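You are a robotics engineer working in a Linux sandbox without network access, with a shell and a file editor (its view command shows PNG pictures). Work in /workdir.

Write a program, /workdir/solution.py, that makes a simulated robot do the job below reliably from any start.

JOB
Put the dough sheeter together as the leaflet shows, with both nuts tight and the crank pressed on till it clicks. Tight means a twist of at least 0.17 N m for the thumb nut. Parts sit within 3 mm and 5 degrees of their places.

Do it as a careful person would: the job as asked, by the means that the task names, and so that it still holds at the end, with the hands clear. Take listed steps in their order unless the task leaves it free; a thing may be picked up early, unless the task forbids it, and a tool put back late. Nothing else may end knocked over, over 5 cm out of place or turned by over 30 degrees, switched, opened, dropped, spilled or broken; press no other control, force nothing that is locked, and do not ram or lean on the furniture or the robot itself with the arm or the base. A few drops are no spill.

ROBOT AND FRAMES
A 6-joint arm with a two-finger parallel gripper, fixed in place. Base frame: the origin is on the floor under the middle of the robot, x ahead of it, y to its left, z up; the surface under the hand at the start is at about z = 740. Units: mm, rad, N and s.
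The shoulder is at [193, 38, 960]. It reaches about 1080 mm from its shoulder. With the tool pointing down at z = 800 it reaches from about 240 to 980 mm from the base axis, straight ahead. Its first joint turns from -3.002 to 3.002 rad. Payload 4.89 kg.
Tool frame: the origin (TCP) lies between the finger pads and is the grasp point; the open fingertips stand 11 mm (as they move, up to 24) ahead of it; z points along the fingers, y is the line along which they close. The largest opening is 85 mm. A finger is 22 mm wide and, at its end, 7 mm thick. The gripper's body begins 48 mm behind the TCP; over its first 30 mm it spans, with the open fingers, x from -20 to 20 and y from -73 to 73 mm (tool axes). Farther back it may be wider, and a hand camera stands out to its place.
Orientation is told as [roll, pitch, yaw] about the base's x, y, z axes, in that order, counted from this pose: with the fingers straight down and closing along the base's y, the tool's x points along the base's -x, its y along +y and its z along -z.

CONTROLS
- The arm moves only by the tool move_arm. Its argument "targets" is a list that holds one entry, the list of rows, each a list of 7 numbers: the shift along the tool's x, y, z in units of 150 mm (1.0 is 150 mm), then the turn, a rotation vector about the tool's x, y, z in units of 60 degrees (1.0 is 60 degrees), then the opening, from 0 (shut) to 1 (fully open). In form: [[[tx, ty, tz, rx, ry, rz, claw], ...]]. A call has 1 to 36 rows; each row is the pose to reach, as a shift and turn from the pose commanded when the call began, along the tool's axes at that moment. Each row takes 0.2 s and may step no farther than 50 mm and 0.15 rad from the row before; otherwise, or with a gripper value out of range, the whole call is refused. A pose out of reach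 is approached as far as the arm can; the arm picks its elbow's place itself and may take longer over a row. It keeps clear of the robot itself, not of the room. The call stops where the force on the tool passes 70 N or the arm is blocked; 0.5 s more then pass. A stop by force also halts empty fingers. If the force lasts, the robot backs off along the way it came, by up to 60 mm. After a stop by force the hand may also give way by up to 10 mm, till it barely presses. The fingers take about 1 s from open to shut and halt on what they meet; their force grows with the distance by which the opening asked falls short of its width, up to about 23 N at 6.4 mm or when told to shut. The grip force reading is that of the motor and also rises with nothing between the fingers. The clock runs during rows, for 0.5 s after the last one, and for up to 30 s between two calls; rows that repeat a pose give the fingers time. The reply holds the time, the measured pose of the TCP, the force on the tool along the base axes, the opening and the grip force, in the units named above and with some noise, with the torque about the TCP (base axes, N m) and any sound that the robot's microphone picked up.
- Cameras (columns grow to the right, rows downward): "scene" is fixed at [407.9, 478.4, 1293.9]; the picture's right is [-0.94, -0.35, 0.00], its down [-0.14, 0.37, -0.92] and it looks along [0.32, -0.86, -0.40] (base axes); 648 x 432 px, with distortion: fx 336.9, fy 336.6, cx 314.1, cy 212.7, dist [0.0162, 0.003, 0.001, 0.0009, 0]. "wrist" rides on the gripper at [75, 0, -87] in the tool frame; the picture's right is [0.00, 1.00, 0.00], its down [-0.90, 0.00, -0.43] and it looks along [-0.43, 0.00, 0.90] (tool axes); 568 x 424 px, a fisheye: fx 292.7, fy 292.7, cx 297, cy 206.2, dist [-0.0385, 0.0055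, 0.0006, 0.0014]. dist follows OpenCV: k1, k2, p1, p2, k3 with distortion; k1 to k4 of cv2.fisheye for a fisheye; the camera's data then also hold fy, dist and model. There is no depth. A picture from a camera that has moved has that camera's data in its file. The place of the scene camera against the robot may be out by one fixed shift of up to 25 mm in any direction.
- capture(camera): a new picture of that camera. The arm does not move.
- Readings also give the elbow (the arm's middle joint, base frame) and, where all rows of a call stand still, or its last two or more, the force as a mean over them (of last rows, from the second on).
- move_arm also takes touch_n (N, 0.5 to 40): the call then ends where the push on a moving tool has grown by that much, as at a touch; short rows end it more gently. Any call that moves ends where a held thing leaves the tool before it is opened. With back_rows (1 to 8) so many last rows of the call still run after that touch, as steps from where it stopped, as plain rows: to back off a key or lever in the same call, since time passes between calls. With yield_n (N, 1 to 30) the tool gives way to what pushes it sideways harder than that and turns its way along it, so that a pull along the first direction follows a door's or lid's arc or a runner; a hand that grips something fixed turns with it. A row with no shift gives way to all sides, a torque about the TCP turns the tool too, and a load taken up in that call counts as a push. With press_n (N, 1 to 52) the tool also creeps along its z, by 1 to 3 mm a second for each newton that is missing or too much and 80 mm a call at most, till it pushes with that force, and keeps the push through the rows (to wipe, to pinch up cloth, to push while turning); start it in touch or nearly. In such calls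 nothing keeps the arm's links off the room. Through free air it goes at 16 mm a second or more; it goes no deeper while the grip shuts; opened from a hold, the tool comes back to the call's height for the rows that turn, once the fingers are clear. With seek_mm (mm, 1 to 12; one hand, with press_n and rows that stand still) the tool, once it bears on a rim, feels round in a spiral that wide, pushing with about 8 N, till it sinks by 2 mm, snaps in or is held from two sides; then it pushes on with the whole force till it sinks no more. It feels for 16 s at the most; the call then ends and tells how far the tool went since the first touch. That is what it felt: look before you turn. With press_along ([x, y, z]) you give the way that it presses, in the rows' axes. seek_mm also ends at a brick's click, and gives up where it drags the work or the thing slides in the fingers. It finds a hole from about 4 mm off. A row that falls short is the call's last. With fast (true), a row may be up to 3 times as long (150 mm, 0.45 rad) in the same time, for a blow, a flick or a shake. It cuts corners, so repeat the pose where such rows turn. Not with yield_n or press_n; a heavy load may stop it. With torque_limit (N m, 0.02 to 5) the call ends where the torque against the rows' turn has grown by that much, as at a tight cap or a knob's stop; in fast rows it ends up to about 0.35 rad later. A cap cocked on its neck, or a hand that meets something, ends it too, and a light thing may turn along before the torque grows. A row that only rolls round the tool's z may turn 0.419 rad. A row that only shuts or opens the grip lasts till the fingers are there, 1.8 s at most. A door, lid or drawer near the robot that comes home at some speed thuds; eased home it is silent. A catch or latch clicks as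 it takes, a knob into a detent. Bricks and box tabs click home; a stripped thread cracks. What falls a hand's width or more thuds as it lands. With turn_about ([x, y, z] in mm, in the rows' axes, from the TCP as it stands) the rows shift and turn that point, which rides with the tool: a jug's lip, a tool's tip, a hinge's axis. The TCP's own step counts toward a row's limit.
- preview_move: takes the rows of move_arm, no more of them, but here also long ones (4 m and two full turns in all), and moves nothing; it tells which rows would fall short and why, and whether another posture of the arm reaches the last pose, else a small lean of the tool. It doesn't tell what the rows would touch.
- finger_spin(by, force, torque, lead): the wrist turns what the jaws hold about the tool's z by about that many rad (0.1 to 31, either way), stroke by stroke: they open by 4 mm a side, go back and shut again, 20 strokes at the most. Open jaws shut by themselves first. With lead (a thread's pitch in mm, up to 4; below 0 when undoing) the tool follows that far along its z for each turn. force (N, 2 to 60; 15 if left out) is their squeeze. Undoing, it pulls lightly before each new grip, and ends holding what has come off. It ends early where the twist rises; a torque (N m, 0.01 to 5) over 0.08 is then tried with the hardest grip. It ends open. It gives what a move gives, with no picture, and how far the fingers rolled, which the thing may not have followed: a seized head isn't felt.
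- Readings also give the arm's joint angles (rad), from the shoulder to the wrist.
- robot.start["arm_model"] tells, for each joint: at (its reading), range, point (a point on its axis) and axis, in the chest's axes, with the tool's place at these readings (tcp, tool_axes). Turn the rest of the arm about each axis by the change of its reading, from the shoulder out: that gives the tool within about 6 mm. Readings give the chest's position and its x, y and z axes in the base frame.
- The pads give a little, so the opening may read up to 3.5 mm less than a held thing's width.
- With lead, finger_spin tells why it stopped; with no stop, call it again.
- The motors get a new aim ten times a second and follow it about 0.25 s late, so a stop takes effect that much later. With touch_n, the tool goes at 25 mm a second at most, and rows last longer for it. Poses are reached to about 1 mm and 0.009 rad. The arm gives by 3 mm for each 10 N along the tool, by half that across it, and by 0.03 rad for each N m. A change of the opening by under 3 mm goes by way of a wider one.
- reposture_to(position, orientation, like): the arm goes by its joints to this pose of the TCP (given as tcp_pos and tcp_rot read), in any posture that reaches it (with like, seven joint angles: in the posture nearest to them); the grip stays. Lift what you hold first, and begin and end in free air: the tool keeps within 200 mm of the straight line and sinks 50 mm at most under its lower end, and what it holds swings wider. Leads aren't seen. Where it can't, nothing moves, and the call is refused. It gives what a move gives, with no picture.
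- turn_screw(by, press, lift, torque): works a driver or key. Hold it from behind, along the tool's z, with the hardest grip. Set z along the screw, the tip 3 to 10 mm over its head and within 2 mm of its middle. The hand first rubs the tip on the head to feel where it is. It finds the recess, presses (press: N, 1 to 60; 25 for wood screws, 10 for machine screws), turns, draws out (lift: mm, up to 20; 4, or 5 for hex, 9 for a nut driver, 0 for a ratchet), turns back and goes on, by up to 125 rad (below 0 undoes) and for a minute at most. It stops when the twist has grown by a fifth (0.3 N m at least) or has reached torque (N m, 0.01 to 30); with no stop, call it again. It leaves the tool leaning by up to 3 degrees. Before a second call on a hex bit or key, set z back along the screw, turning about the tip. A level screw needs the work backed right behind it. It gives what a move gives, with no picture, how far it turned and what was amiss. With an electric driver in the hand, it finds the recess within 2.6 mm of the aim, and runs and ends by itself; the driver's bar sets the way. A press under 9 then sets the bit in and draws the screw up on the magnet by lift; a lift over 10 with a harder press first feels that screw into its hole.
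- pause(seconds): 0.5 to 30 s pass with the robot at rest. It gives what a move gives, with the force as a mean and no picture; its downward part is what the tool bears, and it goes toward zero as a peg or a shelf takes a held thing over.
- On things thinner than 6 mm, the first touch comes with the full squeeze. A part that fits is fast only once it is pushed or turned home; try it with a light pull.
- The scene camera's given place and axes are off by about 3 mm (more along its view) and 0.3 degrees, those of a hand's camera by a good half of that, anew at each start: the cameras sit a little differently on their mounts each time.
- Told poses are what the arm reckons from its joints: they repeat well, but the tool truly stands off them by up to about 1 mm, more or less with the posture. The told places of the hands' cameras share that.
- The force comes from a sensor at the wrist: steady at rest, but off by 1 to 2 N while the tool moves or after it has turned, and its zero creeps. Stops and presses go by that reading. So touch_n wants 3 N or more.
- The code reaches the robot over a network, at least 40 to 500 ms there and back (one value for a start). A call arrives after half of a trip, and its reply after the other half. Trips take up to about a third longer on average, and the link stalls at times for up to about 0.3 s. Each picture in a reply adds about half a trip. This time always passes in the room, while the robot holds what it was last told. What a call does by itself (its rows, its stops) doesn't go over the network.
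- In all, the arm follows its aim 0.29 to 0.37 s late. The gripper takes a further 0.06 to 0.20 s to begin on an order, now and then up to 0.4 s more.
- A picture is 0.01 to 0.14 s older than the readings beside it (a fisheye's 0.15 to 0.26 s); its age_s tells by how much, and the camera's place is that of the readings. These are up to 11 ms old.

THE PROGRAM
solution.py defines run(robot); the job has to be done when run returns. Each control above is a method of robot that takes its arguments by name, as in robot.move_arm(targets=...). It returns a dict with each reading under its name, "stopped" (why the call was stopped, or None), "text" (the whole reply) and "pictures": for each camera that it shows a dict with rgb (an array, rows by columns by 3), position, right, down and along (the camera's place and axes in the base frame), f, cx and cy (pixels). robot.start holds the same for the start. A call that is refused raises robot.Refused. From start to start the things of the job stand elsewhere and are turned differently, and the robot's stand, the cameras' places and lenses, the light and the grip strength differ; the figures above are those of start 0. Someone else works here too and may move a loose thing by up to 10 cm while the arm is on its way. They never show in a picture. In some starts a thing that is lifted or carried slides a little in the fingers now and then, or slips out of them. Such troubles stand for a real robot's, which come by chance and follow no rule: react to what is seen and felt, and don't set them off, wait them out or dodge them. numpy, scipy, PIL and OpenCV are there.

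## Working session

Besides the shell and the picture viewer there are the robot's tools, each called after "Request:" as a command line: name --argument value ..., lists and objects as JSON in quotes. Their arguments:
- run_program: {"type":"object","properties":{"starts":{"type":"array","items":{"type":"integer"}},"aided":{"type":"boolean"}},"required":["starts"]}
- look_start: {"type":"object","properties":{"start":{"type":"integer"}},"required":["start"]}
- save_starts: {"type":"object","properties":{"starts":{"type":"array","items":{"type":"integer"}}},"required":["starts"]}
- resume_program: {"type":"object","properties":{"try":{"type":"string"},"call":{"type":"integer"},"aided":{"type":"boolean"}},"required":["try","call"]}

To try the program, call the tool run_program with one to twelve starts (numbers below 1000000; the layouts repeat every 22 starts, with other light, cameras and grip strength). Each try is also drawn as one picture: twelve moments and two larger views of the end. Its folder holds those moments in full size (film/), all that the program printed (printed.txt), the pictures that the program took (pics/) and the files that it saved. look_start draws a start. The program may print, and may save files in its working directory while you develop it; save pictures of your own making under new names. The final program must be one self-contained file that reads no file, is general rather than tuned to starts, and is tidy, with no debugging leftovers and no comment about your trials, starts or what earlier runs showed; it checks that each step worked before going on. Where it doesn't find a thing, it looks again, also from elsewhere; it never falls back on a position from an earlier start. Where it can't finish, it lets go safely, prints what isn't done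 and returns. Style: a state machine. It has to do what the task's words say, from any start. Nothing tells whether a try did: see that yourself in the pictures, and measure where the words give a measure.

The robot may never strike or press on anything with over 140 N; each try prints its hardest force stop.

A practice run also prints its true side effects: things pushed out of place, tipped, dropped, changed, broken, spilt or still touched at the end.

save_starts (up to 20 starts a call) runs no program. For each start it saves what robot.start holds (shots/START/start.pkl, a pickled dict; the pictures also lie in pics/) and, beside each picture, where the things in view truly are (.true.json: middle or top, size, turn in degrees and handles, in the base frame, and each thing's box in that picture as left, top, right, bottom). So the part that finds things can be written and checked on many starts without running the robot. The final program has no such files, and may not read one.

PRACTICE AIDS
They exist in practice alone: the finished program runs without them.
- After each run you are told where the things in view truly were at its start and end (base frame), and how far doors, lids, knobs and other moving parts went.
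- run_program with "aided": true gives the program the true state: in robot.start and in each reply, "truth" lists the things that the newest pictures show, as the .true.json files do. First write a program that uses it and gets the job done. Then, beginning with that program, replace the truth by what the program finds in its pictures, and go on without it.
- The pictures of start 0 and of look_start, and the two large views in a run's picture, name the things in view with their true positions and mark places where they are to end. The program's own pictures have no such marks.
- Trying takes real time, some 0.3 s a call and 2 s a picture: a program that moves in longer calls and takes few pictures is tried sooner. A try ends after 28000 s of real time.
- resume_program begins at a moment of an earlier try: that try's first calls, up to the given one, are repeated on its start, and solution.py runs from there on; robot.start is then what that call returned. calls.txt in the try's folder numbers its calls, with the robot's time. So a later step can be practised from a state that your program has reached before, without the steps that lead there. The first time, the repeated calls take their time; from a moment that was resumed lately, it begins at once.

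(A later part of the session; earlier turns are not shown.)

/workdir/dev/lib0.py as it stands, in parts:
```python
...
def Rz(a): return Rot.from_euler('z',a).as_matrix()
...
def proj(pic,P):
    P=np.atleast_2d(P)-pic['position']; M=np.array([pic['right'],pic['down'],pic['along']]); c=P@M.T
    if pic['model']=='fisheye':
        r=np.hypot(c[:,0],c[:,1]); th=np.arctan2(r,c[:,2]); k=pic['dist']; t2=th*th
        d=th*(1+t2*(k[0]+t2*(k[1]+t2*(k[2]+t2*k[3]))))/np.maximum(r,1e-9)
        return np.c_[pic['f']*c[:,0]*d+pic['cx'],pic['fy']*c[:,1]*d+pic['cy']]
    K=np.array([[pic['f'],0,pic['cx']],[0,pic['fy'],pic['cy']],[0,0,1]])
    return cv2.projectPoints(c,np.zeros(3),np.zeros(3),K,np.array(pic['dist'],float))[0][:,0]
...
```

View /workdir/v/m.png

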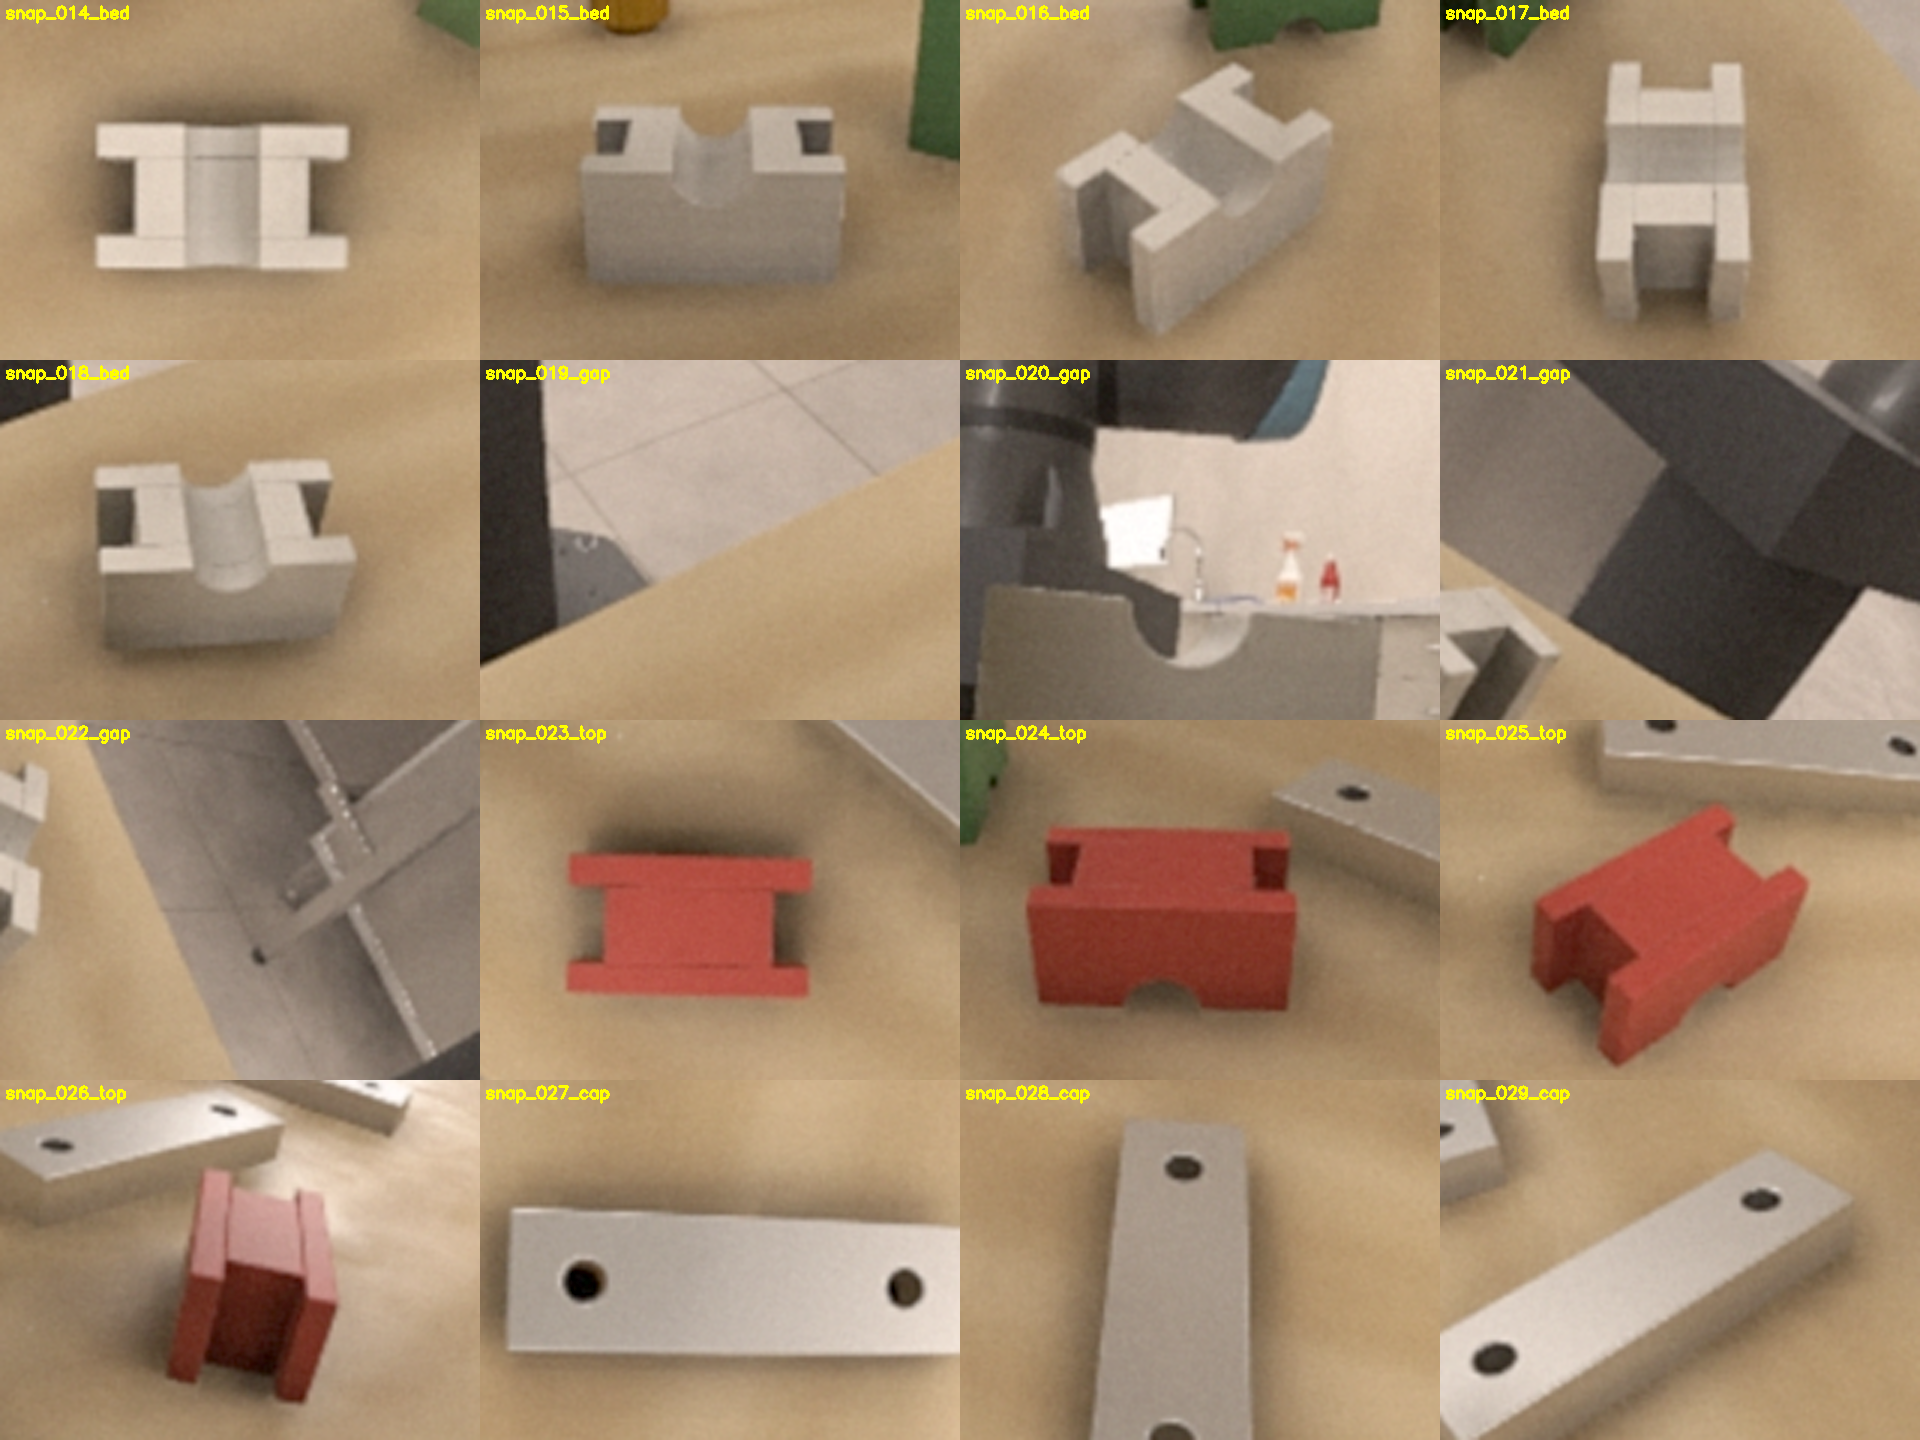

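View /workdir/v/m2.png

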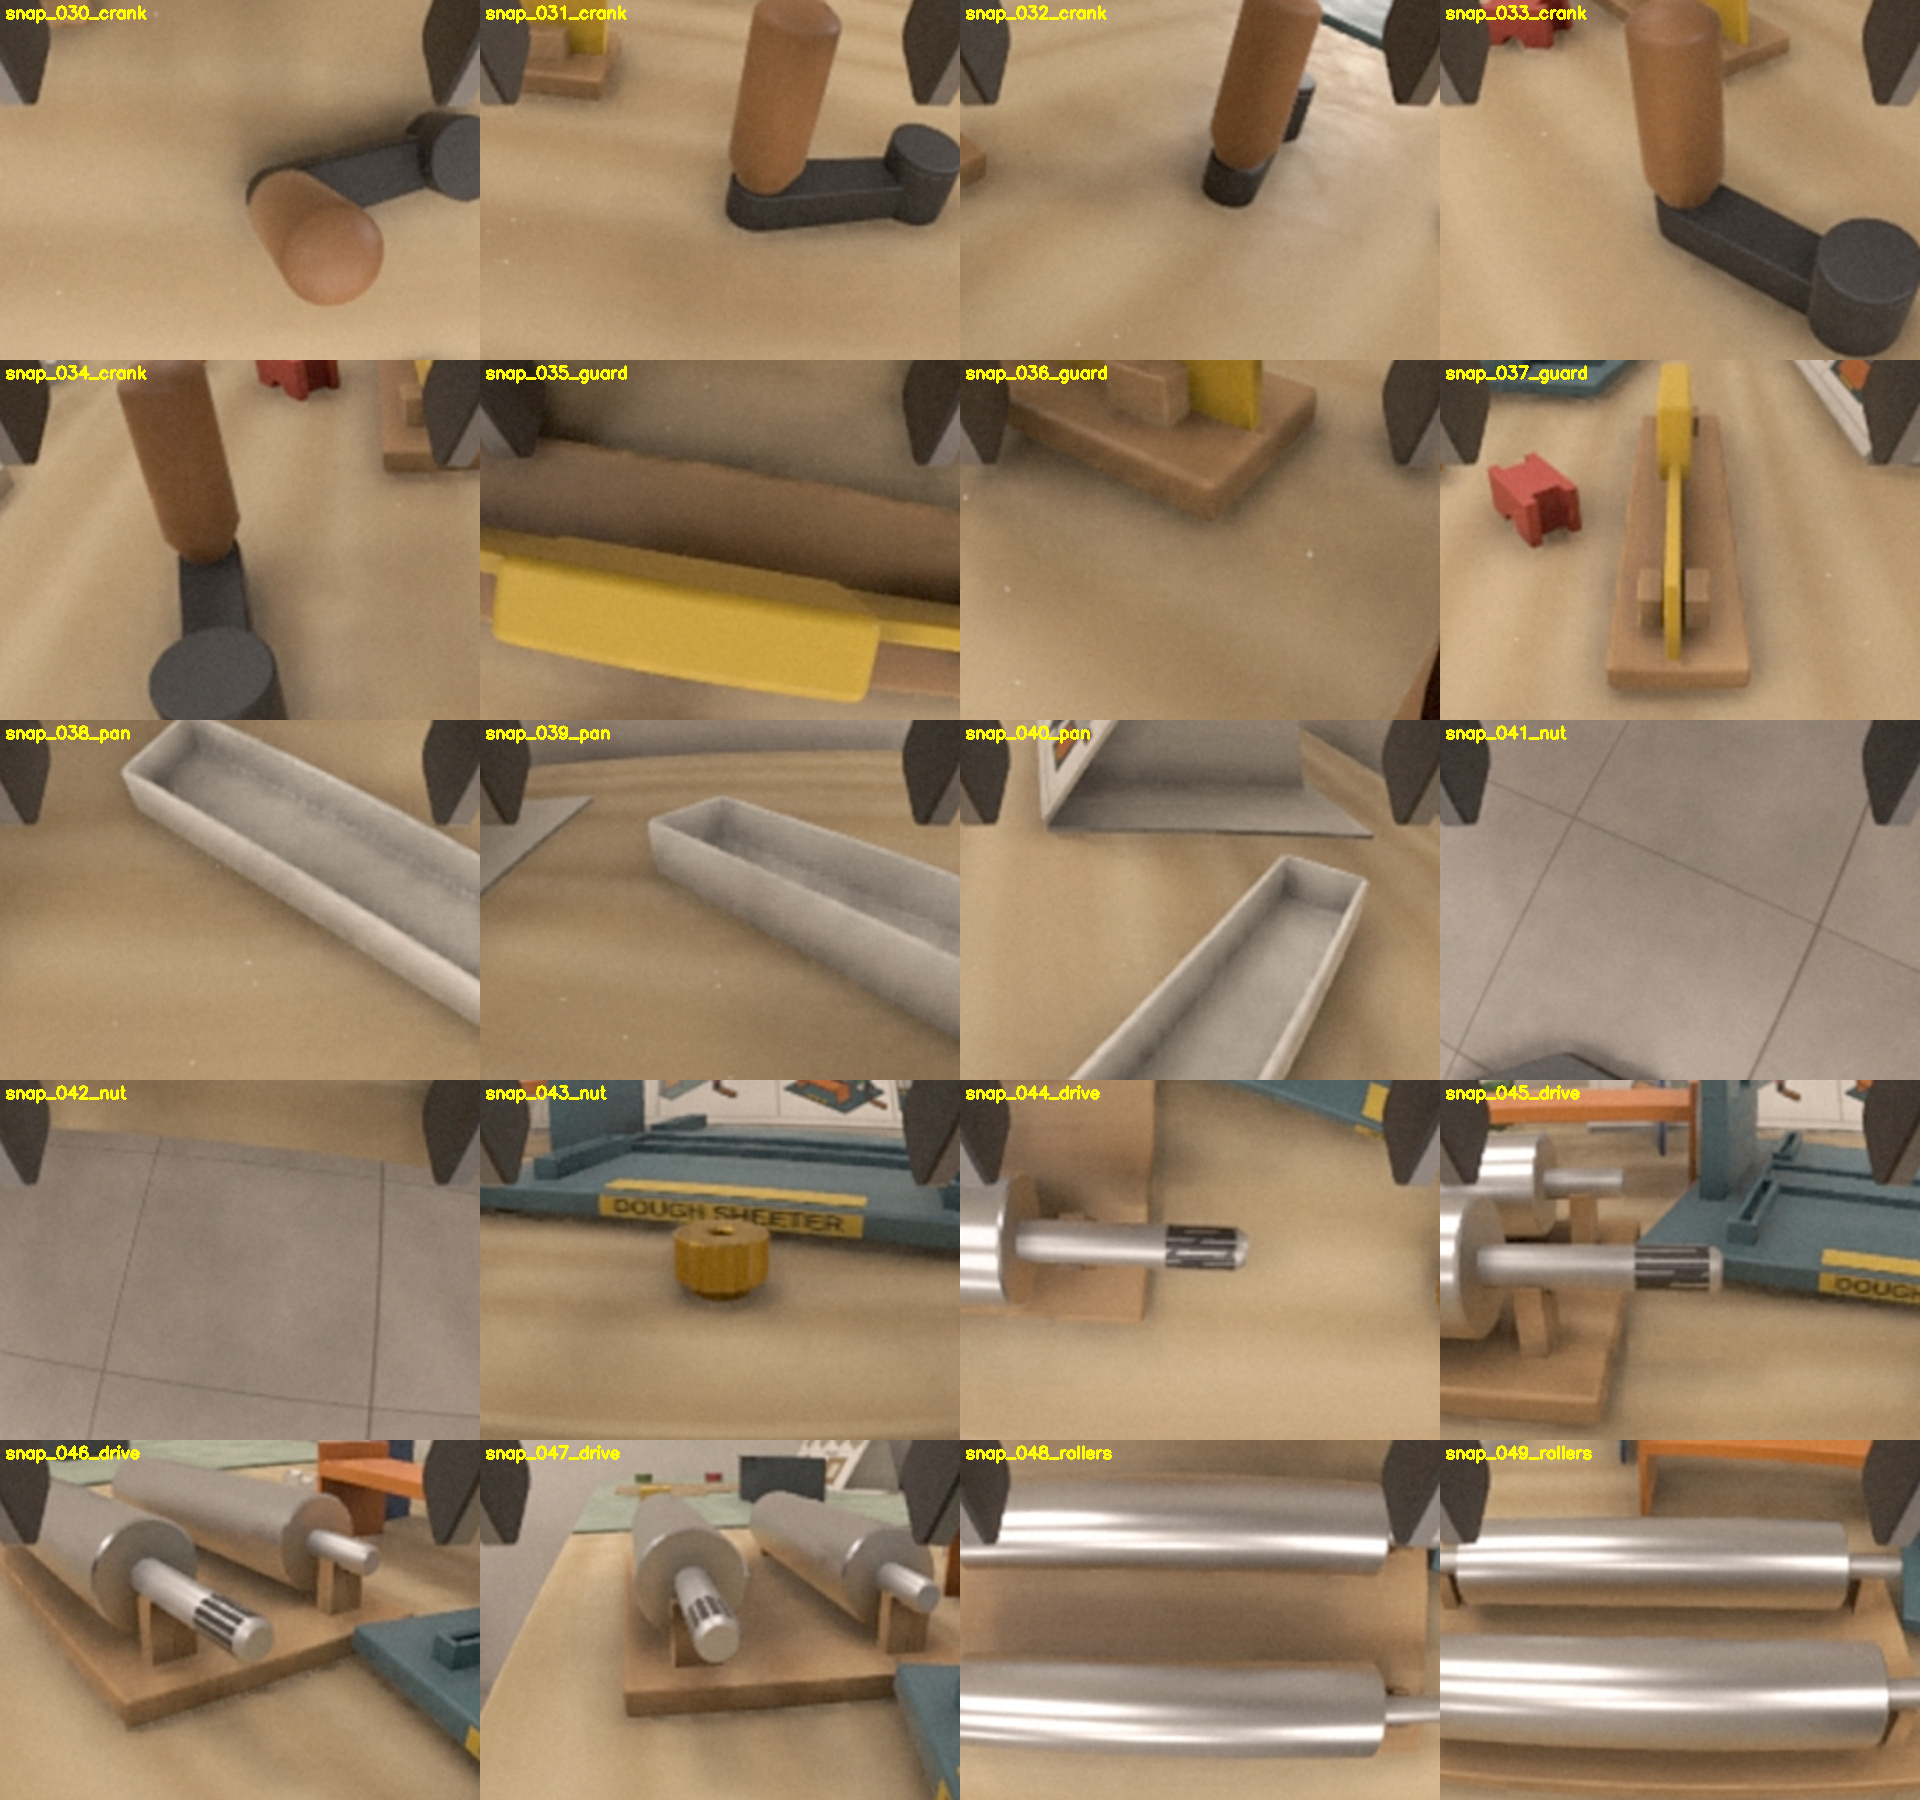

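```bash
cd /workdir; cat > dev/meas.py <<'E'
"""offline measuring tools"""
import sys,glob; sys.path.insert(0,'/workdir/dev')
from lib0 import *
from scipy import ndimage as ndi
np.set_printoptions(suppress=True,precision=2,linewidth=170)
def T_(R=None,p=(0,0,0)):
    T=np.eye(4); T[:3,3]=p
    if R is not None: T[:3,:3]=R
    return T
def tw(x): return T_(Rot.from_rotvec(x[3:]).as_matrix(),x[:3])
def ap(T,P): return P@T[:3,:3].T+T[:3,3]
inv=np.linalg.inv
def camT(p):
    M=np.array([p['right'],p['down'],p['along']]).T; u,_,v=np.linalg.svd(M); return T_(u@v,p['position'])
def pj(p,c):
    r=np.hypot(c[:,0],c[:,1]); th=np.arctan2(r,c[:,2]); k=p['dist']; t2=th*th
    d=th*(1+t2*(k[0]+t2*(k[1]+t2*(k[2]+t2*k[3]))))/np.maximum(r,1e-9)
    return np.c_[p['f']*c[:,0]*d+p['cx'],p['fy']*c[:,1]*d+p['cy']]
def corrected(p,C):
    T=camT(p)@C; q=dict(p); q['position']=T[:3,3]; q['right'],q['down'],q['along']=T[:3,:3].T; return q
class Model:
    def __init__(s,boxes=(),cyls=(),lines=(),rings=(),step=2.):
        s.boxes=np.array([[sorted(b[0:2]),sorted(b[2:4]),sorted(b[4:6])] for b in boxes],float).reshape(-1,3,2); s.cyls=cyls; s.step=step
        P=[];T=[];L=[];s.names=[]
        def line(a,b,check=True):
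            a=np.array(a,float);b=np.array(b,float);l=np.linalg.norm(b-a); n=int(l/step)
            if n<1: return
            t=(b-a)/l; p=a+np.outer((np.arange(n)+.5)/n,b-a)
            if check:
                u=np.roll(t,1);v=np.roll(t,2)
                occ=sum(s.inside(p+.05*(i*u+j*v)).astype(int) for i in(1,-1) for j in(1,-1))
                p=p[occ%2==1]
            if len(p): P.append(p);T.append(np.tile(t,(len(p),1)));L.append(np.full(len(p),len(s.names)));s.names.append(f'{a}->{b}')
        for b in s.boxes:
            for ax in range(3):
                for i in(0,1):
                    for j in(0,1):
                        a=np.zeros(3);a[(ax+1)%3]=b[(ax+1)%3,i];a[(ax+2)%3]=b[(ax+2)%3,j];c=a.copy();a[ax]=b[ax,0];c[ax]=b[ax,1];line(a,c)
        for a,b in lines: line(a,b,False)
        rr=list(rings)
        for a,b,r in cyls:
            d=np.subtract(b,a)/np.linalg.norm(np.subtract(b,a)); rr+=[(a,d,r),(b,d,r)]
        for c,d,r,*arc in rr:
            arc=arc or (0,360); n=max(6,int(np.radians(arc[1]-arc[0])*r/step)); an=np.radians(arc[0]+(np.arange(n)+.5)/n*(arc[1]-arc[0])); u=np.roll(d,1);v=np.roll(d,2)
            P.append(np.array(c)+r*(np.outer(np.cos(an),u)+np.outer(np.sin(an),v)));T.append(np.outer(-np.sin(an),u)+np.outer(np.cos(an),v));L.append(np.full(n,len(s.names)));s.names.append(f'ring {c} r{r}')
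        s.P=np.vstack(P);s.T=np.vstack(T);s.L=np.concatenate(L); s.c0=len(s.names)
        s.names+=[f'side {c}' for c in cyls]
    def inside(s,p):
        return ((p[:,None,:]>s.boxes[None,:,:,0])&(p[:,None,:]<s.boxes[None,:,:,1])).all(2).any(1)
    def hidden(s,P,c,m=-.15):
        d=c-P; d=np.where(abs(d)<1e-9,1e-9,d)
        t0=(s.boxes[None,:,:,0]-m-P[:,None])/d[:,None];t1=(s.boxes[None,:,:,1]+m-P[:,None])/d[:,None]
        lo=np.minimum(t0,t1).max(2);hi=np.maximum(t0,t1).min(2); h=((hi>np.maximum(lo,0))&(lo<1)).any(1)
        for a,b,r in s.cyls:
            ax=np.subtract(b,a).astype(float);l=np.linalg.norm(ax);ax/=l; o=P-a; oz=o@ax;dz=d@ax; dz=np.where(abs(dz)<1e-9,1e-9,dz); o2=o-np.outer(oz,ax);d2=d-np.outer(dz,ax)
            A=(d2*d2).sum(1)+1e-12;B=(o2*d2).sum(1);Cc=(o2*o2).sum(1)-(r+m)**2;D=B*B-A*Cc;q=np.sqrt(np.maximum(D,0))
            z0=(-m-oz)/dz;z1=(l+m-oz)/dz
            lo=np.maximum((-B-q)/A,np.minimum(z0,z1));hi=np.minimum((-B+q)/A,np.maximum(z0,z1))
            h|=(D>0)&(hi>np.maximum(lo,0))&(lo<1)
        return h
    def edges(s,c):
        P=[s.P];T=[s.T];L=[s.L]
        for k,(a,b,r) in enumerate(s.cyls):
            ax=np.subtract(b,a).astype(float);l=np.linalg.norm(ax);ax/=l;o=c-a;o=o-ax*(o@ax);D=np.linalg.norm(o)
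            if D<=r: continue
            u=o/D;v=np.cross(ax,u);n=max(1,int(l/s.step))
            for sg in(1,-1):
                P.append(np.array(a)+r*(u*r/D+sg*v*np.sqrt(1-(r/D)**2))+np.outer((np.arange(n)+.5)/n*l,ax));T.append(np.tile(ax*sg,(n,1)));L.append(np.full(n,s.c0+k))
        P=np.vstack(P);T=np.vstack(T);L=np.concatenate(L);ok=~s.hidden(P,c)
        return P[ok],T[ok],L[ok]
_mask=None
def handmask():
    global _mask
    if _mask is None:
        ims=[pickle.load(open(f,'rb'))['rgb'].max(2) for f in sorted(glob.glob('/workdir/runs/006_start0/snap*.pkl'))]
        m=np.percentile(ims,60,axis=0)<125
        _mask=cv2.dilate(m.astype(np.uint8),np.ones((15,15)))>0
    return _mask
def search(p,uv,n,rng):
    if 'img' not in p: p['img']=cv2.GaussianBlur(p['rgb'].astype(np.float32),(0,0),.6)
    k=np.arange(-rng-1,rng+1.01,.5); t=np.c_[-n[:,1],n[:,0]]; prof=0
    for o in(-1,0,1):
        q=(uv[:,None]+n[:,None]*k[None,:,None]+o*t[:,None]).astype(np.float32)
        prof=prof+cv2.remap(p['img'],q[...,0],q[...,1],cv2.INTER_CUBIC,borderMode=cv2.BORDER_REPLICATE)/3
    g=np.linalg.norm(prof[:,2:]-prof[:,:-2],axis=2); k=k[1:-1]
    pk=(g[:,1:-1]>=g[:,:-2])&(g[:,1:-1]>g[:,2:])
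    sc=g[:,1:-1]*pk*np.exp(-.5*(k[1:-1]/rng*1.3)**2); i=sc.argmax(1)+1; r=np.arange(len(uv))
    a,b,c=g[r,i-1],g[r,i],g[r,i+1]
    return k[i]+.25*(a-c)/np.minimum(a-2*b+c,-1e-6),np.where(sc.max(1)>0,b,0)
def observe(p,C,M,T,rng,gmin=5):
    A=inv(camT(p)@C)@T; P,Tn,L=M.edges(inv(A)[:3,3]); uv=pj(p,ap(A,P)); d=pj(p,ap(A,P+Tn))-uv; ln=np.linalg.norm(d,axis=1); n=np.c_[d[:,1],-d[:,0]]/ln[:,None]
    ok=(uv>6).all(1)&(uv<[561,417]).all(1)&(ln>.3); ok[ok]&=~handmask()[uv[ok,1].astype(int),uv[ok,0].astype(int)]
    P,Tn,L,uv,n=P[ok],Tn[ok],L[ok],uv[ok],n[ok]
    if not len(P): return P,Tn,L,uv,n,np.zeros(0)
    o,g=search(p,uv,n,rng); ok=g>gmin
    return P[ok],Tn[ok],L[ok],(uv+n*o[:,None])[ok],n[ok],g[ok]
def fit(pics,M,T,C,dofs=(0,1,5),cal=False,rngs=(6,5,4,3,2,2,1.5,1.5),per=None,verbose=True):
    # per: sigma (mm) of each picture's own shift
    N=len(pics); S=np.zeros((N,3))
    for rng in rngs:
        pp=[dict(p,position=p['position']+S[i]) for i,p in enumerate(pics)]
        obs=[observe(p,C,M,T,rng) for p in pp]
        for p,q in zip(pics,pp):
            if 'img' in q: p['img']=q['img']
        nd=len(dofs); npar=nd+6*cal+(3*N if per else 0); H=np.eye(npar)*1e-6; b=np.zeros(npar); res=[]
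        for i,(p,(P,_,L,uv,n,g)) in enumerate(zip(pp,obs)):
            if not len(P): res.append(np.zeros(0)); continue
            f=lambda T,C,s=np.zeros(3):((pj(p,ap(inv(T_(None,s)@camT(p)@C)@T,P))-uv)*n).sum(1)
            r=f(T,C); J=np.zeros((len(r),npar)); e=np.eye(6)*1e-4
            for k,d in enumerate(dofs): J[:,k]=(f(T@tw(e[d]),C)-r)/1e-4
            if cal:
                for k in range(6): J[:,nd+k]=(f(T,C@tw(e[k]))-r)/1e-4
            if per:
                for k in range(3): J[:,nd+6*cal+3*i+k]=(f(T,C,e[k,:3])-r)/1e-4
            w=np.minimum(g/20,1)/(1+(r/(rng/4))**2)**2; H+=J.T@(J*w[:,None]); b+=J.T@(w*r); res.append(r)
        if per:
            k=nd+6*cal; H[k:,k:]+=np.eye(3*N)/per**2; b[k:]+=S.ravel()/per**2
        x=-np.linalg.solve(H,b); d=np.zeros(6); d[list(dofs)]=x[:nd]; T=T@tw(d)
        if cal: C=C@tw(x[nd:nd+6])
        if per: S+=x[nd+6*cal:].reshape(-1,3)
    if verbose:
        print('pose',T[:3,3],Rot.from_matrix(T[:3,:3]).as_euler('xyz',degrees=True),'med res',np.array([np.median(abs(r)) if len(r) else -1 for r in res]))
        if cal: print('cal',C[:3,3],np.degrees(Rot.from_matrix(C[:3,:3]).as_rotvec()))
        if per: print('shifts',S.T)
    return T,C,[dict(p,position=p['position']+S[i]) for i,p in enumerate(pics)]
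def report(pics,M,T,C,rng=2,minn=15):
    acc={}
    for p in pics:
        P,Tn,L,uv,n,g=observe(p,C,M,T,rng)
        if not len(P): continue
        A=inv(camT(p)@C)@T; f=lambda P:((pj(p,ap(A,P))-uv)*n).sum(1); r=f(P); J=np.stack([(f(P+e*.01)-r)/.01 for e in np.eye(3)],1)
        for l in np.unique(L): acc.setdefault(l,[]).append(np.c_[J,r,Tn][L==l])
    for l in sorted(acc):
        a=np.vstack(acc[l])
        if len(a)<minn: continue
        J=a[:,:3]
        if M.names[l].startswith('side'): J=np.c_[J,np.linalg.norm(J,axis=1)]
        if M.names[l].startswith('ring'):
            ax=np.abs(np.linalg.svd(a[:,4:],full_matrices=False)[2][2]); J=np.c_[J,(np.cross(a[:,4:],ax)*J).sum(1)]
        r=a[:,3]; w=np.ones(len(r))
        for _ in range(8):
            H=J.T@(J*w[:,None])+np.eye(J.shape[1])*.3; x=-np.linalg.solve(H,J.T@(w*r)); e=r+J@x; w=1/(1+(e/.4)**2)
        print(f'{M.names[l]:50s} n={len(a):4d} views={len(acc[l]):2d} shift',x,'res %.2f'%np.median(abs(e)))
def overlay(p,C,items,centre=None,half=100,sc=4,gamma=.75):
    if centre is None: centre=pj(p,ap(inv(camT(p)@C)@items[0][1],items[0][0].P.mean(0)[None]))[0]
    elif len(centre)==3: centre=pj(p,ap(inv(camT(p)@C)@items[0][1],np.array([centre],float)))[0]
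    o=np.round(centre)-[half,half*.75]
    im=cv2.warpAffine(p['rgb'][:,:,::-1],np.array([[sc,0,-o[0]*sc],[0,sc,-o[1]*sc]],float),(int(2*half*sc),int(1.5*half*sc)),flags=cv2.INTER_CUBIC)
    im=(255*(im/255.)**gamma).astype(np.uint8)
    for M,T in items:
        A=inv(camT(p)@C)@T; P,_,_=M.edges(inv(A)[:3,3])
        for u in (pj(p,ap(A,P))-o)*sc: cv2.circle(im,(int(u[0]*16),int(u[1]*16)),12,(255,0,255),-1,cv2.LINE_AA,4)
    return im[::-1,::-1].copy()
def ortho(p,C,T,ax,level,r0,r1,sc=8,gamma=.6,tick=5):
    # picture of the plane  coordinate[ax]=level, with a grid in mm
    i,j=[k for k in range(3) if k!=ax]; a=np.arange(r0[0],r0[1],1/sc); b=np.arange(r1[1],r1[0],-1/sc); A,B=np.meshgrid(a,b)
    P=np.zeros((A.size,3));P[:,i]=A.ravel();P[:,j]=B.ravel();P[:,ax]=level
    uv=pj(p,ap(inv(camT(p)@C)@T,P)).reshape(*A.shape,2).astype(np.float32)
    im=cv2.remap(p['rgb'][:,:,::-1],uv[...,0],uv[...,1],cv2.INTER_CUBIC); im=(255*(im/255.)**gamma).astype(np.uint8)
    for x in range(int(np.ceil(r0[0]/tick))*tick,r0[1],tick):
        for y in range(int(np.ceil(r1[0]/tick))*tick,r1[1],tick): cv2.circle(im,(int((x-r0[0])*sc),int((r1[1]-y)*sc)),1,(255,0,255) if (x%10 or y%10) else (0,255,255),-1)
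        if x%10==0: cv2.putText(im,str(x),(int((x-r0[0])*sc)-8,12),0,.4,(0,255,255),1)
    for y in range(int(np.ceil(r1[0]/10))*10,r1[1],10): cv2.putText(im,str(y),(0,int((r1[1]-y)*sc)+4),0,.4,(0,255,255),1)
    return im
def grid(ims,cols,out='/workdir/v/m.png'):
    h=max(i.shape[0] for i in ims);w=max(i.shape[1] for i in ims); ims=[cv2.copyMakeBorder(i,0,h-i.shape[0]+2,0,w-i.shape[1]+2,0) for i in ims]
    while len(ims)%cols: ims.append(ims[0]*0)
    cv2.imwrite(out,np.vstack([np.hstack(ims[i:i+cols]) for i in range(0,len(ims),cols)]))
def load(pat): return [dict(pickle.load(open(f,'rb')),name=f) for f in sorted(glob.glob('/workdir/runs/'+pat))]
E
cat > dev/m1.py <<'E'
from meas import *
pics=load('005_start0/snap*frame.pkl')+load('006_start0/snap*post.pkl')+load('006_start0/snap*base.pkl')
lab=[(-45,-97,10),(45,-97,10),(45,-86,10),(-45,-86,10)]
B=[(-115,115,-100,100,0,10)]
for s in(1,-1): B+=[(s*94,s*106,-40,40,10,50),(s*94,s*106,15,40,50,146),(s*94,s*106,-15,-40,50,146)]
M=Model(B,lines=[(lab[i],lab[i-1]) for i in range(4)],step=3)
T=T_(Rz(np.radians(-135.7)),[495,-443,740]);C=np.eye(4)
T,C,_=fit(pics,M,T,C,dofs=(0,1,2,5),cal=True)
T,C,pp=fit(pics,M,T,C,dofs=(0,1,2,3,4,5),cal=True,per=.3,rngs=(2,2,2))
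report(pp,M,T,C,3,40)
pickle.dump((T,C,pp),open('/tmp/f.pkl','wb'))
E
cd dev; time python3 m1.py
```

```text
pose [ 495.   -444.44  742.69] [   0.      0.   -135.07] med res [0.49 0.41 0.61 0.47 0.48 0.56 0.53 0.48 0.6  0.68 0.52 0.68 0.32 0.61 0.62 0.48 0.49 0.44 0.54 0.59 0.48 0.47 0.55 0.47 0.44 0.4 ]
cal [-0.56  1.65 -2.7 ] [-0.05 -0.02 -0.03]
pose [ 495.   -444.56  742.79] [   0.02   -0.05 -134.98] med res [0.47 0.38 0.59 0.48 0.54 0.51 0.52 0.44 0.62 0.65 0.45 0.67 0.31 0.63 0.67 0.45 0.5  0.47 0.56 0.58 0.56 0.52 0.8  0.33 0.36 0.36]
cal [-0.6   1.54 -3.  ] [-0.09 -0.01 -0.06]
shifts [[-0.14  0.01 -0.25 -0.12  0.03  0.04 -0.11  0.4   0.03  0.27 -0.17 -0.44 -0.1  -0.02 -0.1  -0.17  0.    0.18  0.2   0.18 -0.   -0.12  0.17  0.11 -0.01  0.13]
 [ 0.27  0.11  0.01  0.05  0.18  0.29  0.04 -0.22  0.2   0.12  0.17 -0.12 -0.05 -0.12 -0.28  0.14  0.09  0.19 -0.27 -0.45 -0.26  0.05 -0.09 -0.01 -0.13  0.06]
 [-0.12  0.31 -0.16 -0.   -0.01  0.04  0.04  0.17  0.04  0.09  0.23 -0.06  0.07 -0.3  -0.03  0.14 -0.24  0.13  0.13  0.07  0.1  -0.08  0.04  0.08 -0.39 -0.27]]
[-115. -100.    0.]->[ 115. -100.    0.]           n= 389 views= 6 shift [-0.01  0.07  2.08] res 0.22
[-115. -100.   10.]->[ 115. -100.   10.]           n=1673 views=25 shift [ 0.03  0.23 -0.69] res 0.49
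[-115.  100.    0.]->[115. 100.   0.]              n=  76 views= 1 shift [-0.   -0.03  0.01] res 0.45
[-115.  100.   10.]->[115. 100.  10.]              n=1564 views=25 shift [ 0.02  0.05 -0.04] res 0.14
[-115. -100.    0.]->[-115.  100.    0.]           n= 190 views= 3 shift [-0.08 -0.    2.23] res 0.23
[ 115. -100.    0.]->[115. 100.   0.]              n= 250 views= 4 shift [-0.27  0.    1.19] res 0.26
[-115. -100.   10.]->[-115.  100.   10.]           n= 791 views=24 shift [ 0.18  0.04 -0.09] res 0.22
[ 115. -100.   10.]->[115. 100.  10.]              n= 825 views=23 shift [ 0.08  0.02 -0.4 ] res 0.27
[ 94. -40.  10.]->[94. 40. 10.]                    n= 265 views=17 shift [ 0.02  0.01 -0.27] res 0.34
[106. -40.  10.]->[106.  40.  10.]                 n=  89 views= 4 shift [-0.51 -0.    1.29] res 0.18
[ 94. -40.  50.]->[94. 40. 50.]                    n= 121 views=17 shift [-0.24  0.01  5.32] res 0.30
[106. -40.  50.]->[106.  40.  50.]                 n= 131 views=17 shift [-0.29  0.    5.36] res 0.28
[ 94. -40.  10.]->[ 94. -40.  50.]                 n= 163 views=15 shift [-0.43 -1.57  0.  ] res 0.22
[94. 40. 10.]->[94. 40. 50.]                       n=  81 views=10 shift [-0.37  2.06  0.  ] res 0.16
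[106. -40.  10.]->[106. -40.  50.]                 n=  88 views= 9 shift [-0.58 -1.5   0.  ] res 0.26
[ 94.  40. 146.]->[106.  40. 146.]                 n=  48 views=14 shift [ 0.    1.94 -1.22] res 0.24
[ 94.  15. 146.]->[ 94.  40. 146.]                 n= 105 views=16 shift [-0.49  0.   -1.42] res 0.24
[106.  15. 146.]->[106.  40. 146.]                 n=  97 views=15 shift [-0.58 -0.   -1.8 ] res 0.26
[94. 15. 50.]->[ 94.  15. 146.]                    n= 368 views=20 shift [-0.28  0.19  0.01] res 0.35
[94. 40. 50.]->[ 94.  40. 146.]                    n= 309 views=17 shift [-0.18  1.88  0.01] res 0.23
[106.  15.  50.]->[106.  15. 146.]                 n= 349 views=18 shift [-0.87  0.69  0.01] res 0.37
[106.  40.  50.]->[106.  40. 146.]                 n= 119 views= 7 shift [-0.53  1.76 -0.  ] res 0.26
[ 94. -40. 146.]->[106. -40. 146.]                 n=  52 views=15 shift [-0.   -0.98 -0.3 ] res 0.50
[ 94. -40. 146.]->[ 94. -15. 146.]                 n= 100 views=17 shift [-0.31  0.   -1.36] res 0.39
[106. -40. 146.]->[106. -15. 146.]                 n= 100 views=16 shift [-0.59 -0.   -1.39] res 0.42
[ 94. -40.  50.]->[ 94. -40. 146.]                 n= 417 views=20 shift [-0.14 -1.42  0.  ] res 0.26
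[ 94. -15.  50.]->[ 94. -15. 146.]                 n= 343 views=18 shift [-0.02  0.14  0.01] res 0.23
[106. -40.  50.]->[106. -40. 146.]                 n= 255 views=11 shift [-0.73 -1.44  0.01] res 0.30
[106. -15.  50.]->[106. -15. 146.]                 n= 300 views=15 shift [-0.49 -0.31 -0.01] res 0.35
[-94. -40.  10.]->[-94.  40.  10.]                 n= 323 views=20 shift [0.89 0.02 1.12] res 0.28
[-106.  -40.   50.]->[-106.   40.   50.]           n= 123 views=15 shift [-0.58  0.01  0.81] res 0.86
[-94. -40.  50.]->[-94.  40.  50.]                 n= 125 views=16 shift [0.96 0.01 6.63] res 0.17
[-106.  -40.   10.]->[-106.  -40.   50.]           n=  99 views= 9 shift [ 0.64 -1.25 -0.  ] res 0.23
[-94. -40.  10.]->[-94. -40.  50.]                 n= 155 views=13 shift [ 0.91 -1.84  0.  ] res 0.16
[-94.  40.  10.]->[-94.  40.  50.]                 n= 147 views=14 shift [ 0.87  1.93 -0.  ] res 0.17
[-106.   15.   50.]->[-94.  15.  50.]              n=  43 views=15 shift [-0.    1.08  0.2 ] res 0.47
[-106.   15.  146.]->[-94.  15. 146.]              n=  45 views=12 shift [-0.   -0.28 -0.18] res 0.84
[-106.   40.  146.]->[-94.  40. 146.]              n=  50 views=14 shift [-0.    1.9  -1.27] res 0.23
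[-106.   15.  146.]->[-106.   40.  146.]           n= 103 views=15 shift [ 1.24 -0.   -1.27] res 0.38
[-94.  15. 146.]->[-94.  40. 146.]                 n= 117 views=17 shift [ 1.1   0.   -1.12] res 0.31
[-106.   15.   50.]->[-106.   15.  146.]           n= 392 views=18 shift [ 0.97  0.44 -0.  ] res 0.41
[-106.   40.   50.]->[-106.   40.  146.]           n= 118 views= 5 shift [1.28 1.93 0.  ] res 0.30
[-94.  15.  50.]->[-94.  15. 146.]                 n= 444 views=21 shift [0.98 0.21 0.  ] res 0.45
[-94.  40.  50.]->[-94.  40. 146.]                 n= 384 views=19 shift [0.8  1.74 0.  ] res 0.20
[-106.  -40.  146.]->[-94. -40. 146.]              n=  55 views=15 shift [-0.   -1.53 -0.27] res 0.44
[-106.  -15.   50.]->[-94. -15.  50.]              n=  45 views=15 shift [ 0.   -0.46 -0.11] res 0.42
[-106.  -15.  146.]->[-94. -15. 146.]              n=  42 views=11 shift [-0.   -0.08 -1.85] res 0.43
[-106.  -40.  146.]->[-106.  -15.  146.]           n= 102 views=16 shift [ 1.19  0.   -1.35] res 0.47
[-94. -40. 146.]->[-94. -15. 146.]                 n= 104 views=17 shift [ 0.5  -0.   -1.06] res 0.52
[-106.  -40.   50.]->[-106.  -40.  146.]           n= 243 views=10 shift [ 0.91 -1.24 -0.01] res 0.25
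[-106.  -15.   50.]->[-106.  -15.  146.]           n= 299 views=15 shift [ 0.64 -0.54 -0.  ] res 0.20
[-94. -40.  50.]->[-94. -40. 146.]                 n= 419 views=19 shift [ 0.9  -1.74 -0.01] res 0.17
[-94. -15.  50.]->[-94. -15. 146.]                 n= 403 views=19 shift [0.41 0.11 0.01] res 0.31
[-45. -97.  10.]->[-45. -86.  10.]                 n=  69 views=23 shift [0.12 0.   1.42] res 0.24
[ 45. -97.  10.]->[-45. -97.  10.]                 n= 687 views=24 shift [ 0.01 -0.26  1.21] res 0.18
[ 45. -86.  10.]->[ 45. -97.  10.]                 n=  69 views=23 shift [ 0.58 -0.    1.54] res 0.15
[-45. -86.  10.]->[ 45. -86.  10.]                 n= 677 views=24 shift [0.   0.98 1.85] res 0.16
real	0m2.654s
user	0m2.785s
sys	0m0.327s
```

```bash
cd /workdir/dev; cat > m1.py <<'E'
from meas import *
pics=load('005_start0/snap*frame.pkl')+load('006_start0/snap*post.pkl')+load('006_start0/snap*base.pkl')
lab=[(-45,-97,13),(45,-97,13),(45,-85,13),(-45,-85,13)]
B=[(-115,115,-100,100,0,12)]
for s in(1,-1): B+=[(s*93,s*105,-42,42,12,58),(s*93,s*105,15,42,58,147),(s*93,s*105,-15,-42,58,147)]
M=Model(B,lines=[(lab[i],lab[i-1]) for i in range(4)],step=3)
T=T_(Rz(np.radians(-135)),[495,-444,740]);C=np.eye(4)
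T,C,_=fit(pics,M,T,C,dofs=(0,1,2,5),cal=True,rngs=(4,3,2,2))
T,C,pp=fit(pics,M,T,C,dofs=(0,1,2,3,4,5),cal=True,per=.3,rngs=(2,2,2))
report(pp,M,T,C,2.5,100)
pickle.dump((T,C,pp),open('/tmp/f.pkl','wb'))
q=pp[12:]
grid([ortho(q[0],C,T,2,147,(70,130),(-50,50)),ortho(q[9],C,T,2,147,(70,130),(-50,50)),ortho(q[3],C,T,2,147,(-130,-70),(-50,50)),ortho(q[1],C,T,2,147,(70,130),(-50,50))],4)
grid([ortho(q[2],C,T,0,93,(-55,55),(85,175)),ortho(q[5],C,T,0,-93,(-55,55),(85,175)),ortho(q[6],C,T,0,105,(-55,55),(85,175)),ortho(q[8],C,T,1,22,(50,160),(85,175))],2,'../v/m2.png')
E
python3 m1.py
```

```text
pose [ 494.91 -444.57  740.87] [   0.      0.   -134.95] med res [0.31 0.45 0.45 0.38 0.32 0.47 0.32 0.45 0.36 0.55 0.42 0.44 0.35 0.38 0.51 0.38 0.26 0.5  0.58 0.4  0.5  0.31 0.42 0.64 0.33 0.46]
cal [-0.37  1.34 -2.51] [-0.08 -0.04 -0.06]
pose [ 494.9  -444.58  740.95] [  -0.02    0.03 -134.94] med res [0.31 0.41 0.41 0.37 0.32 0.39 0.3  0.41 0.34 0.53 0.38 0.38 0.27 0.38 0.46 0.33 0.27 0.41 0.42 0.28 0.43 0.32 0.27 0.52 0.27 0.33]
cal [-0.49  1.42 -2.91] [-0.11 -0.03 -0.07]
shifts [[-0.14 -0.12 -0.24 -0.25  0.2   0.08 -0.04  0.25  0.01 -0.   -0.03 -0.27 -0.03  0.02  0.01 -0.02 -0.06 -0.02  0.18  0.31 -0.12  0.02  0.15  0.08 -0.09  0.11]
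 [ 0.24  0.03  0.03 -0.04  0.08  0.24 -0.15 -0.01  0.16 -0.06 -0.07  0.   -0.09  0.11 -0.07  0.2   0.14 -0.05 -0.32 -0.22 -0.16  0.12  0.08 -0.11 -0.08 -0.01]
 [-0.2   0.3  -0.16 -0.03 -0.02  0.11 -0.14  0.04 -0.01  0.26  0.13 -0.13 -0.08 -0.13  0.04  0.01 -0.11  0.21  0.05  0.11  0.28 -0.17  0.16 -0.01 -0.21 -0.29]]
[-115. -100.    0.]->[ 115. -100.    0.]           n= 385 views= 6 shift [-0.    0.01  4.  ] res 0.24
[-115. -100.   12.]->[ 115. -100.   12.]           n=1671 views=25 shift [ 0.05  0.24 -0.86] res 0.41
[-115.  100.   12.]->[115. 100.  12.]              n=1554 views=25 shift [ 0.01  0.07 -0.15] res 0.13
[-115. -100.    0.]->[-115.  100.    0.]           n= 182 views= 3 shift [ 0.12 -0.    3.44] res 0.19
[ 115. -100.    0.]->[115. 100.   0.]              n= 247 views= 4 shift [-0.63 -0.    2.44] res 0.32
[-115. -100.   12.]->[-115.  100.   12.]           n= 769 views=24 shift [ 0.19  0.03 -0.38] res 0.25
[ 115. -100.   12.]->[115. 100.  12.]              n= 810 views=23 shift [-0.09  0.03 -0.46] res 0.24
[ 93. -42.  12.]->[93. 42. 12.]                    n= 290 views=17 shift [ 0.84  0.01 -0.1 ] res 0.35
[ 93. -42.  58.]->[93. 42. 58.]                    n= 160 views=21 shift [0.28 0.03 0.35] res 0.27
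[105. -42.  58.]->[105.  42.  58.]                 n= 174 views=21 shift [0.1  0.02 0.43] res 0.21
[ 93. -42.  12.]->[ 93. -42.  58.]                 n= 191 views=15 shift [0.41 0.33 0.  ] res 0.19
[93. 42. 12.]->[93. 42. 58.]                       n= 109 views=10 shift [ 0.51 -0.    0.  ] res 0.17
[105. -42.  12.]->[105. -42.  58.]                 n= 106 views= 9 shift [0.09 0.2  0.  ] res 0.19
[ 93.  15. 147.]->[ 93.  42. 147.]                 n= 119 views=16 shift [ 0.15  0.01 -0.52] res 0.29
[105.  15. 147.]->[105.  42. 147.]                 n= 113 views=15 shift [ 0.07  0.   -1.03] res 0.24
[93. 15. 58.]->[ 93.  15. 147.]                    n= 347 views=20 shift [0.35 0.09 0.01] res 0.35
[93. 42. 58.]->[ 93.  42. 147.]                    n= 322 views=17 shift [ 0.64 -0.2   0.03] res 0.24
[105.  15.  58.]->[105.  15. 147.]                 n= 320 views=18 shift [-0.16  0.56  0.01] res 0.30
[105.  42.  58.]->[105.  42. 147.]                 n= 114 views= 6 shift [-0.04 -0.23 -0.  ] res 0.23
[ 93. -42. 147.]->[ 93. -15. 147.]                 n= 109 views=17 shift [ 0.2   0.   -0.57] res 0.30
[105. -42. 147.]->[105. -15. 147.]                 n= 105 views=16 shift [-0.05 -0.   -0.54] res 0.26
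[ 93. -42.  58.]->[ 93. -42. 147.]                 n= 398 views=21 shift [0.59 0.42 0.01] res 0.22
[ 93. -15.  58.]->[ 93. -15. 147.]                 n= 328 views=18 shift [0.75 0.03 0.01] res 0.25
[105. -42.  58.]->[105. -42. 147.]                 n= 228 views=10 shift [-0.19  0.19  0.  ] res 0.23
[105. -15.  58.]->[105. -15. 147.]                 n= 284 views=15 shift [-0.07 -0.32 -0.01] res 0.29
[-93. -42.  12.]->[-93.  42.  12.]                 n= 348 views=20 shift [-0.11  0.02  0.82] res 0.28
[-105.  -42.   58.]->[-105.   42.   58.]           n= 177 views=20 shift [-0.09  0.02  0.43] res 0.25
[-93. -42.  58.]->[-93.  42.  58.]                 n= 187 views=22 shift [-0.1   0.03  0.44] res 0.19
[-105.  -42.   12.]->[-105.  -42.   58.]           n= 115 views= 9 shift [-0.11  0.4  -0.  ] res 0.18
[-93. -42.  12.]->[-93. -42.  58.]                 n= 200 views=14 shift [-0.2   0.13  0.  ] res 0.15
[-93.  42.  12.]->[-93.  42.  58.]                 n= 199 views=14 shift [-0.21  0.07  0.  ] res 0.17
[-105.   15.  147.]->[-105.   42.  147.]           n= 123 views=15 shift [ 0.25  0.   -0.65] res 0.44
[-93.  15. 147.]->[-93.  42. 147.]                 n= 139 views=17 shift [-0.07  0.01 -0.49] res 0.43
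[-105.   15.   58.]->[-105.   15.  147.]           n= 363 views=18 shift [-0.04  0.25  0.  ] res 0.37
[-105.   42.   58.]->[-105.   42.  147.]           n= 107 views= 5 shift [0.33 0.14 0.  ] res 0.23
[-93.  15.  58.]->[-93.  15. 147.]                 n= 411 views=21 shift [-0.03  0.24  0.  ] res 0.41
[-93.  42.  58.]->[-93.  42. 147.]                 n= 398 views=21 shift [-0.28 -0.24  0.02] res 0.22
[-105.  -42.  147.]->[-105.  -15.  147.]           n= 116 views=17 shift [ 0.04  0.01 -0.77] res 0.37
[-93. -42. 147.]->[-93. -15. 147.]                 n= 111 views=17 shift [-0.59  0.01 -0.54] res 0.49
[-105.  -42.   58.]->[-105.  -42.  147.]           n= 220 views=10 shift [-0.09  0.53 -0.  ] res 0.26
[-105.  -15.   58.]->[-105.  -15.  147.]           n= 276 views=15 shift [-0.22 -0.46 -0.  ] res 0.18
[-93. -42.  58.]->[-93. -42. 147.]                 n= 410 views=20 shift [-0.33  0.18  0.01] res 0.20
[-93. -15.  58.]->[-93. -15. 147.]                 n= 376 views=19 shift [-0.67  0.06  0.01] res 0.32
[ 45. -97.  13.]->[-45. -97.  13.]                 n= 687 views=24 shift [ 0.01 -0.2  -0.08] res 0.14
[-45. -85.  13.]->[ 45. -85.  13.]                 n= 678 views=24 shift [0.01 0.01 0.53] res 0.13
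```

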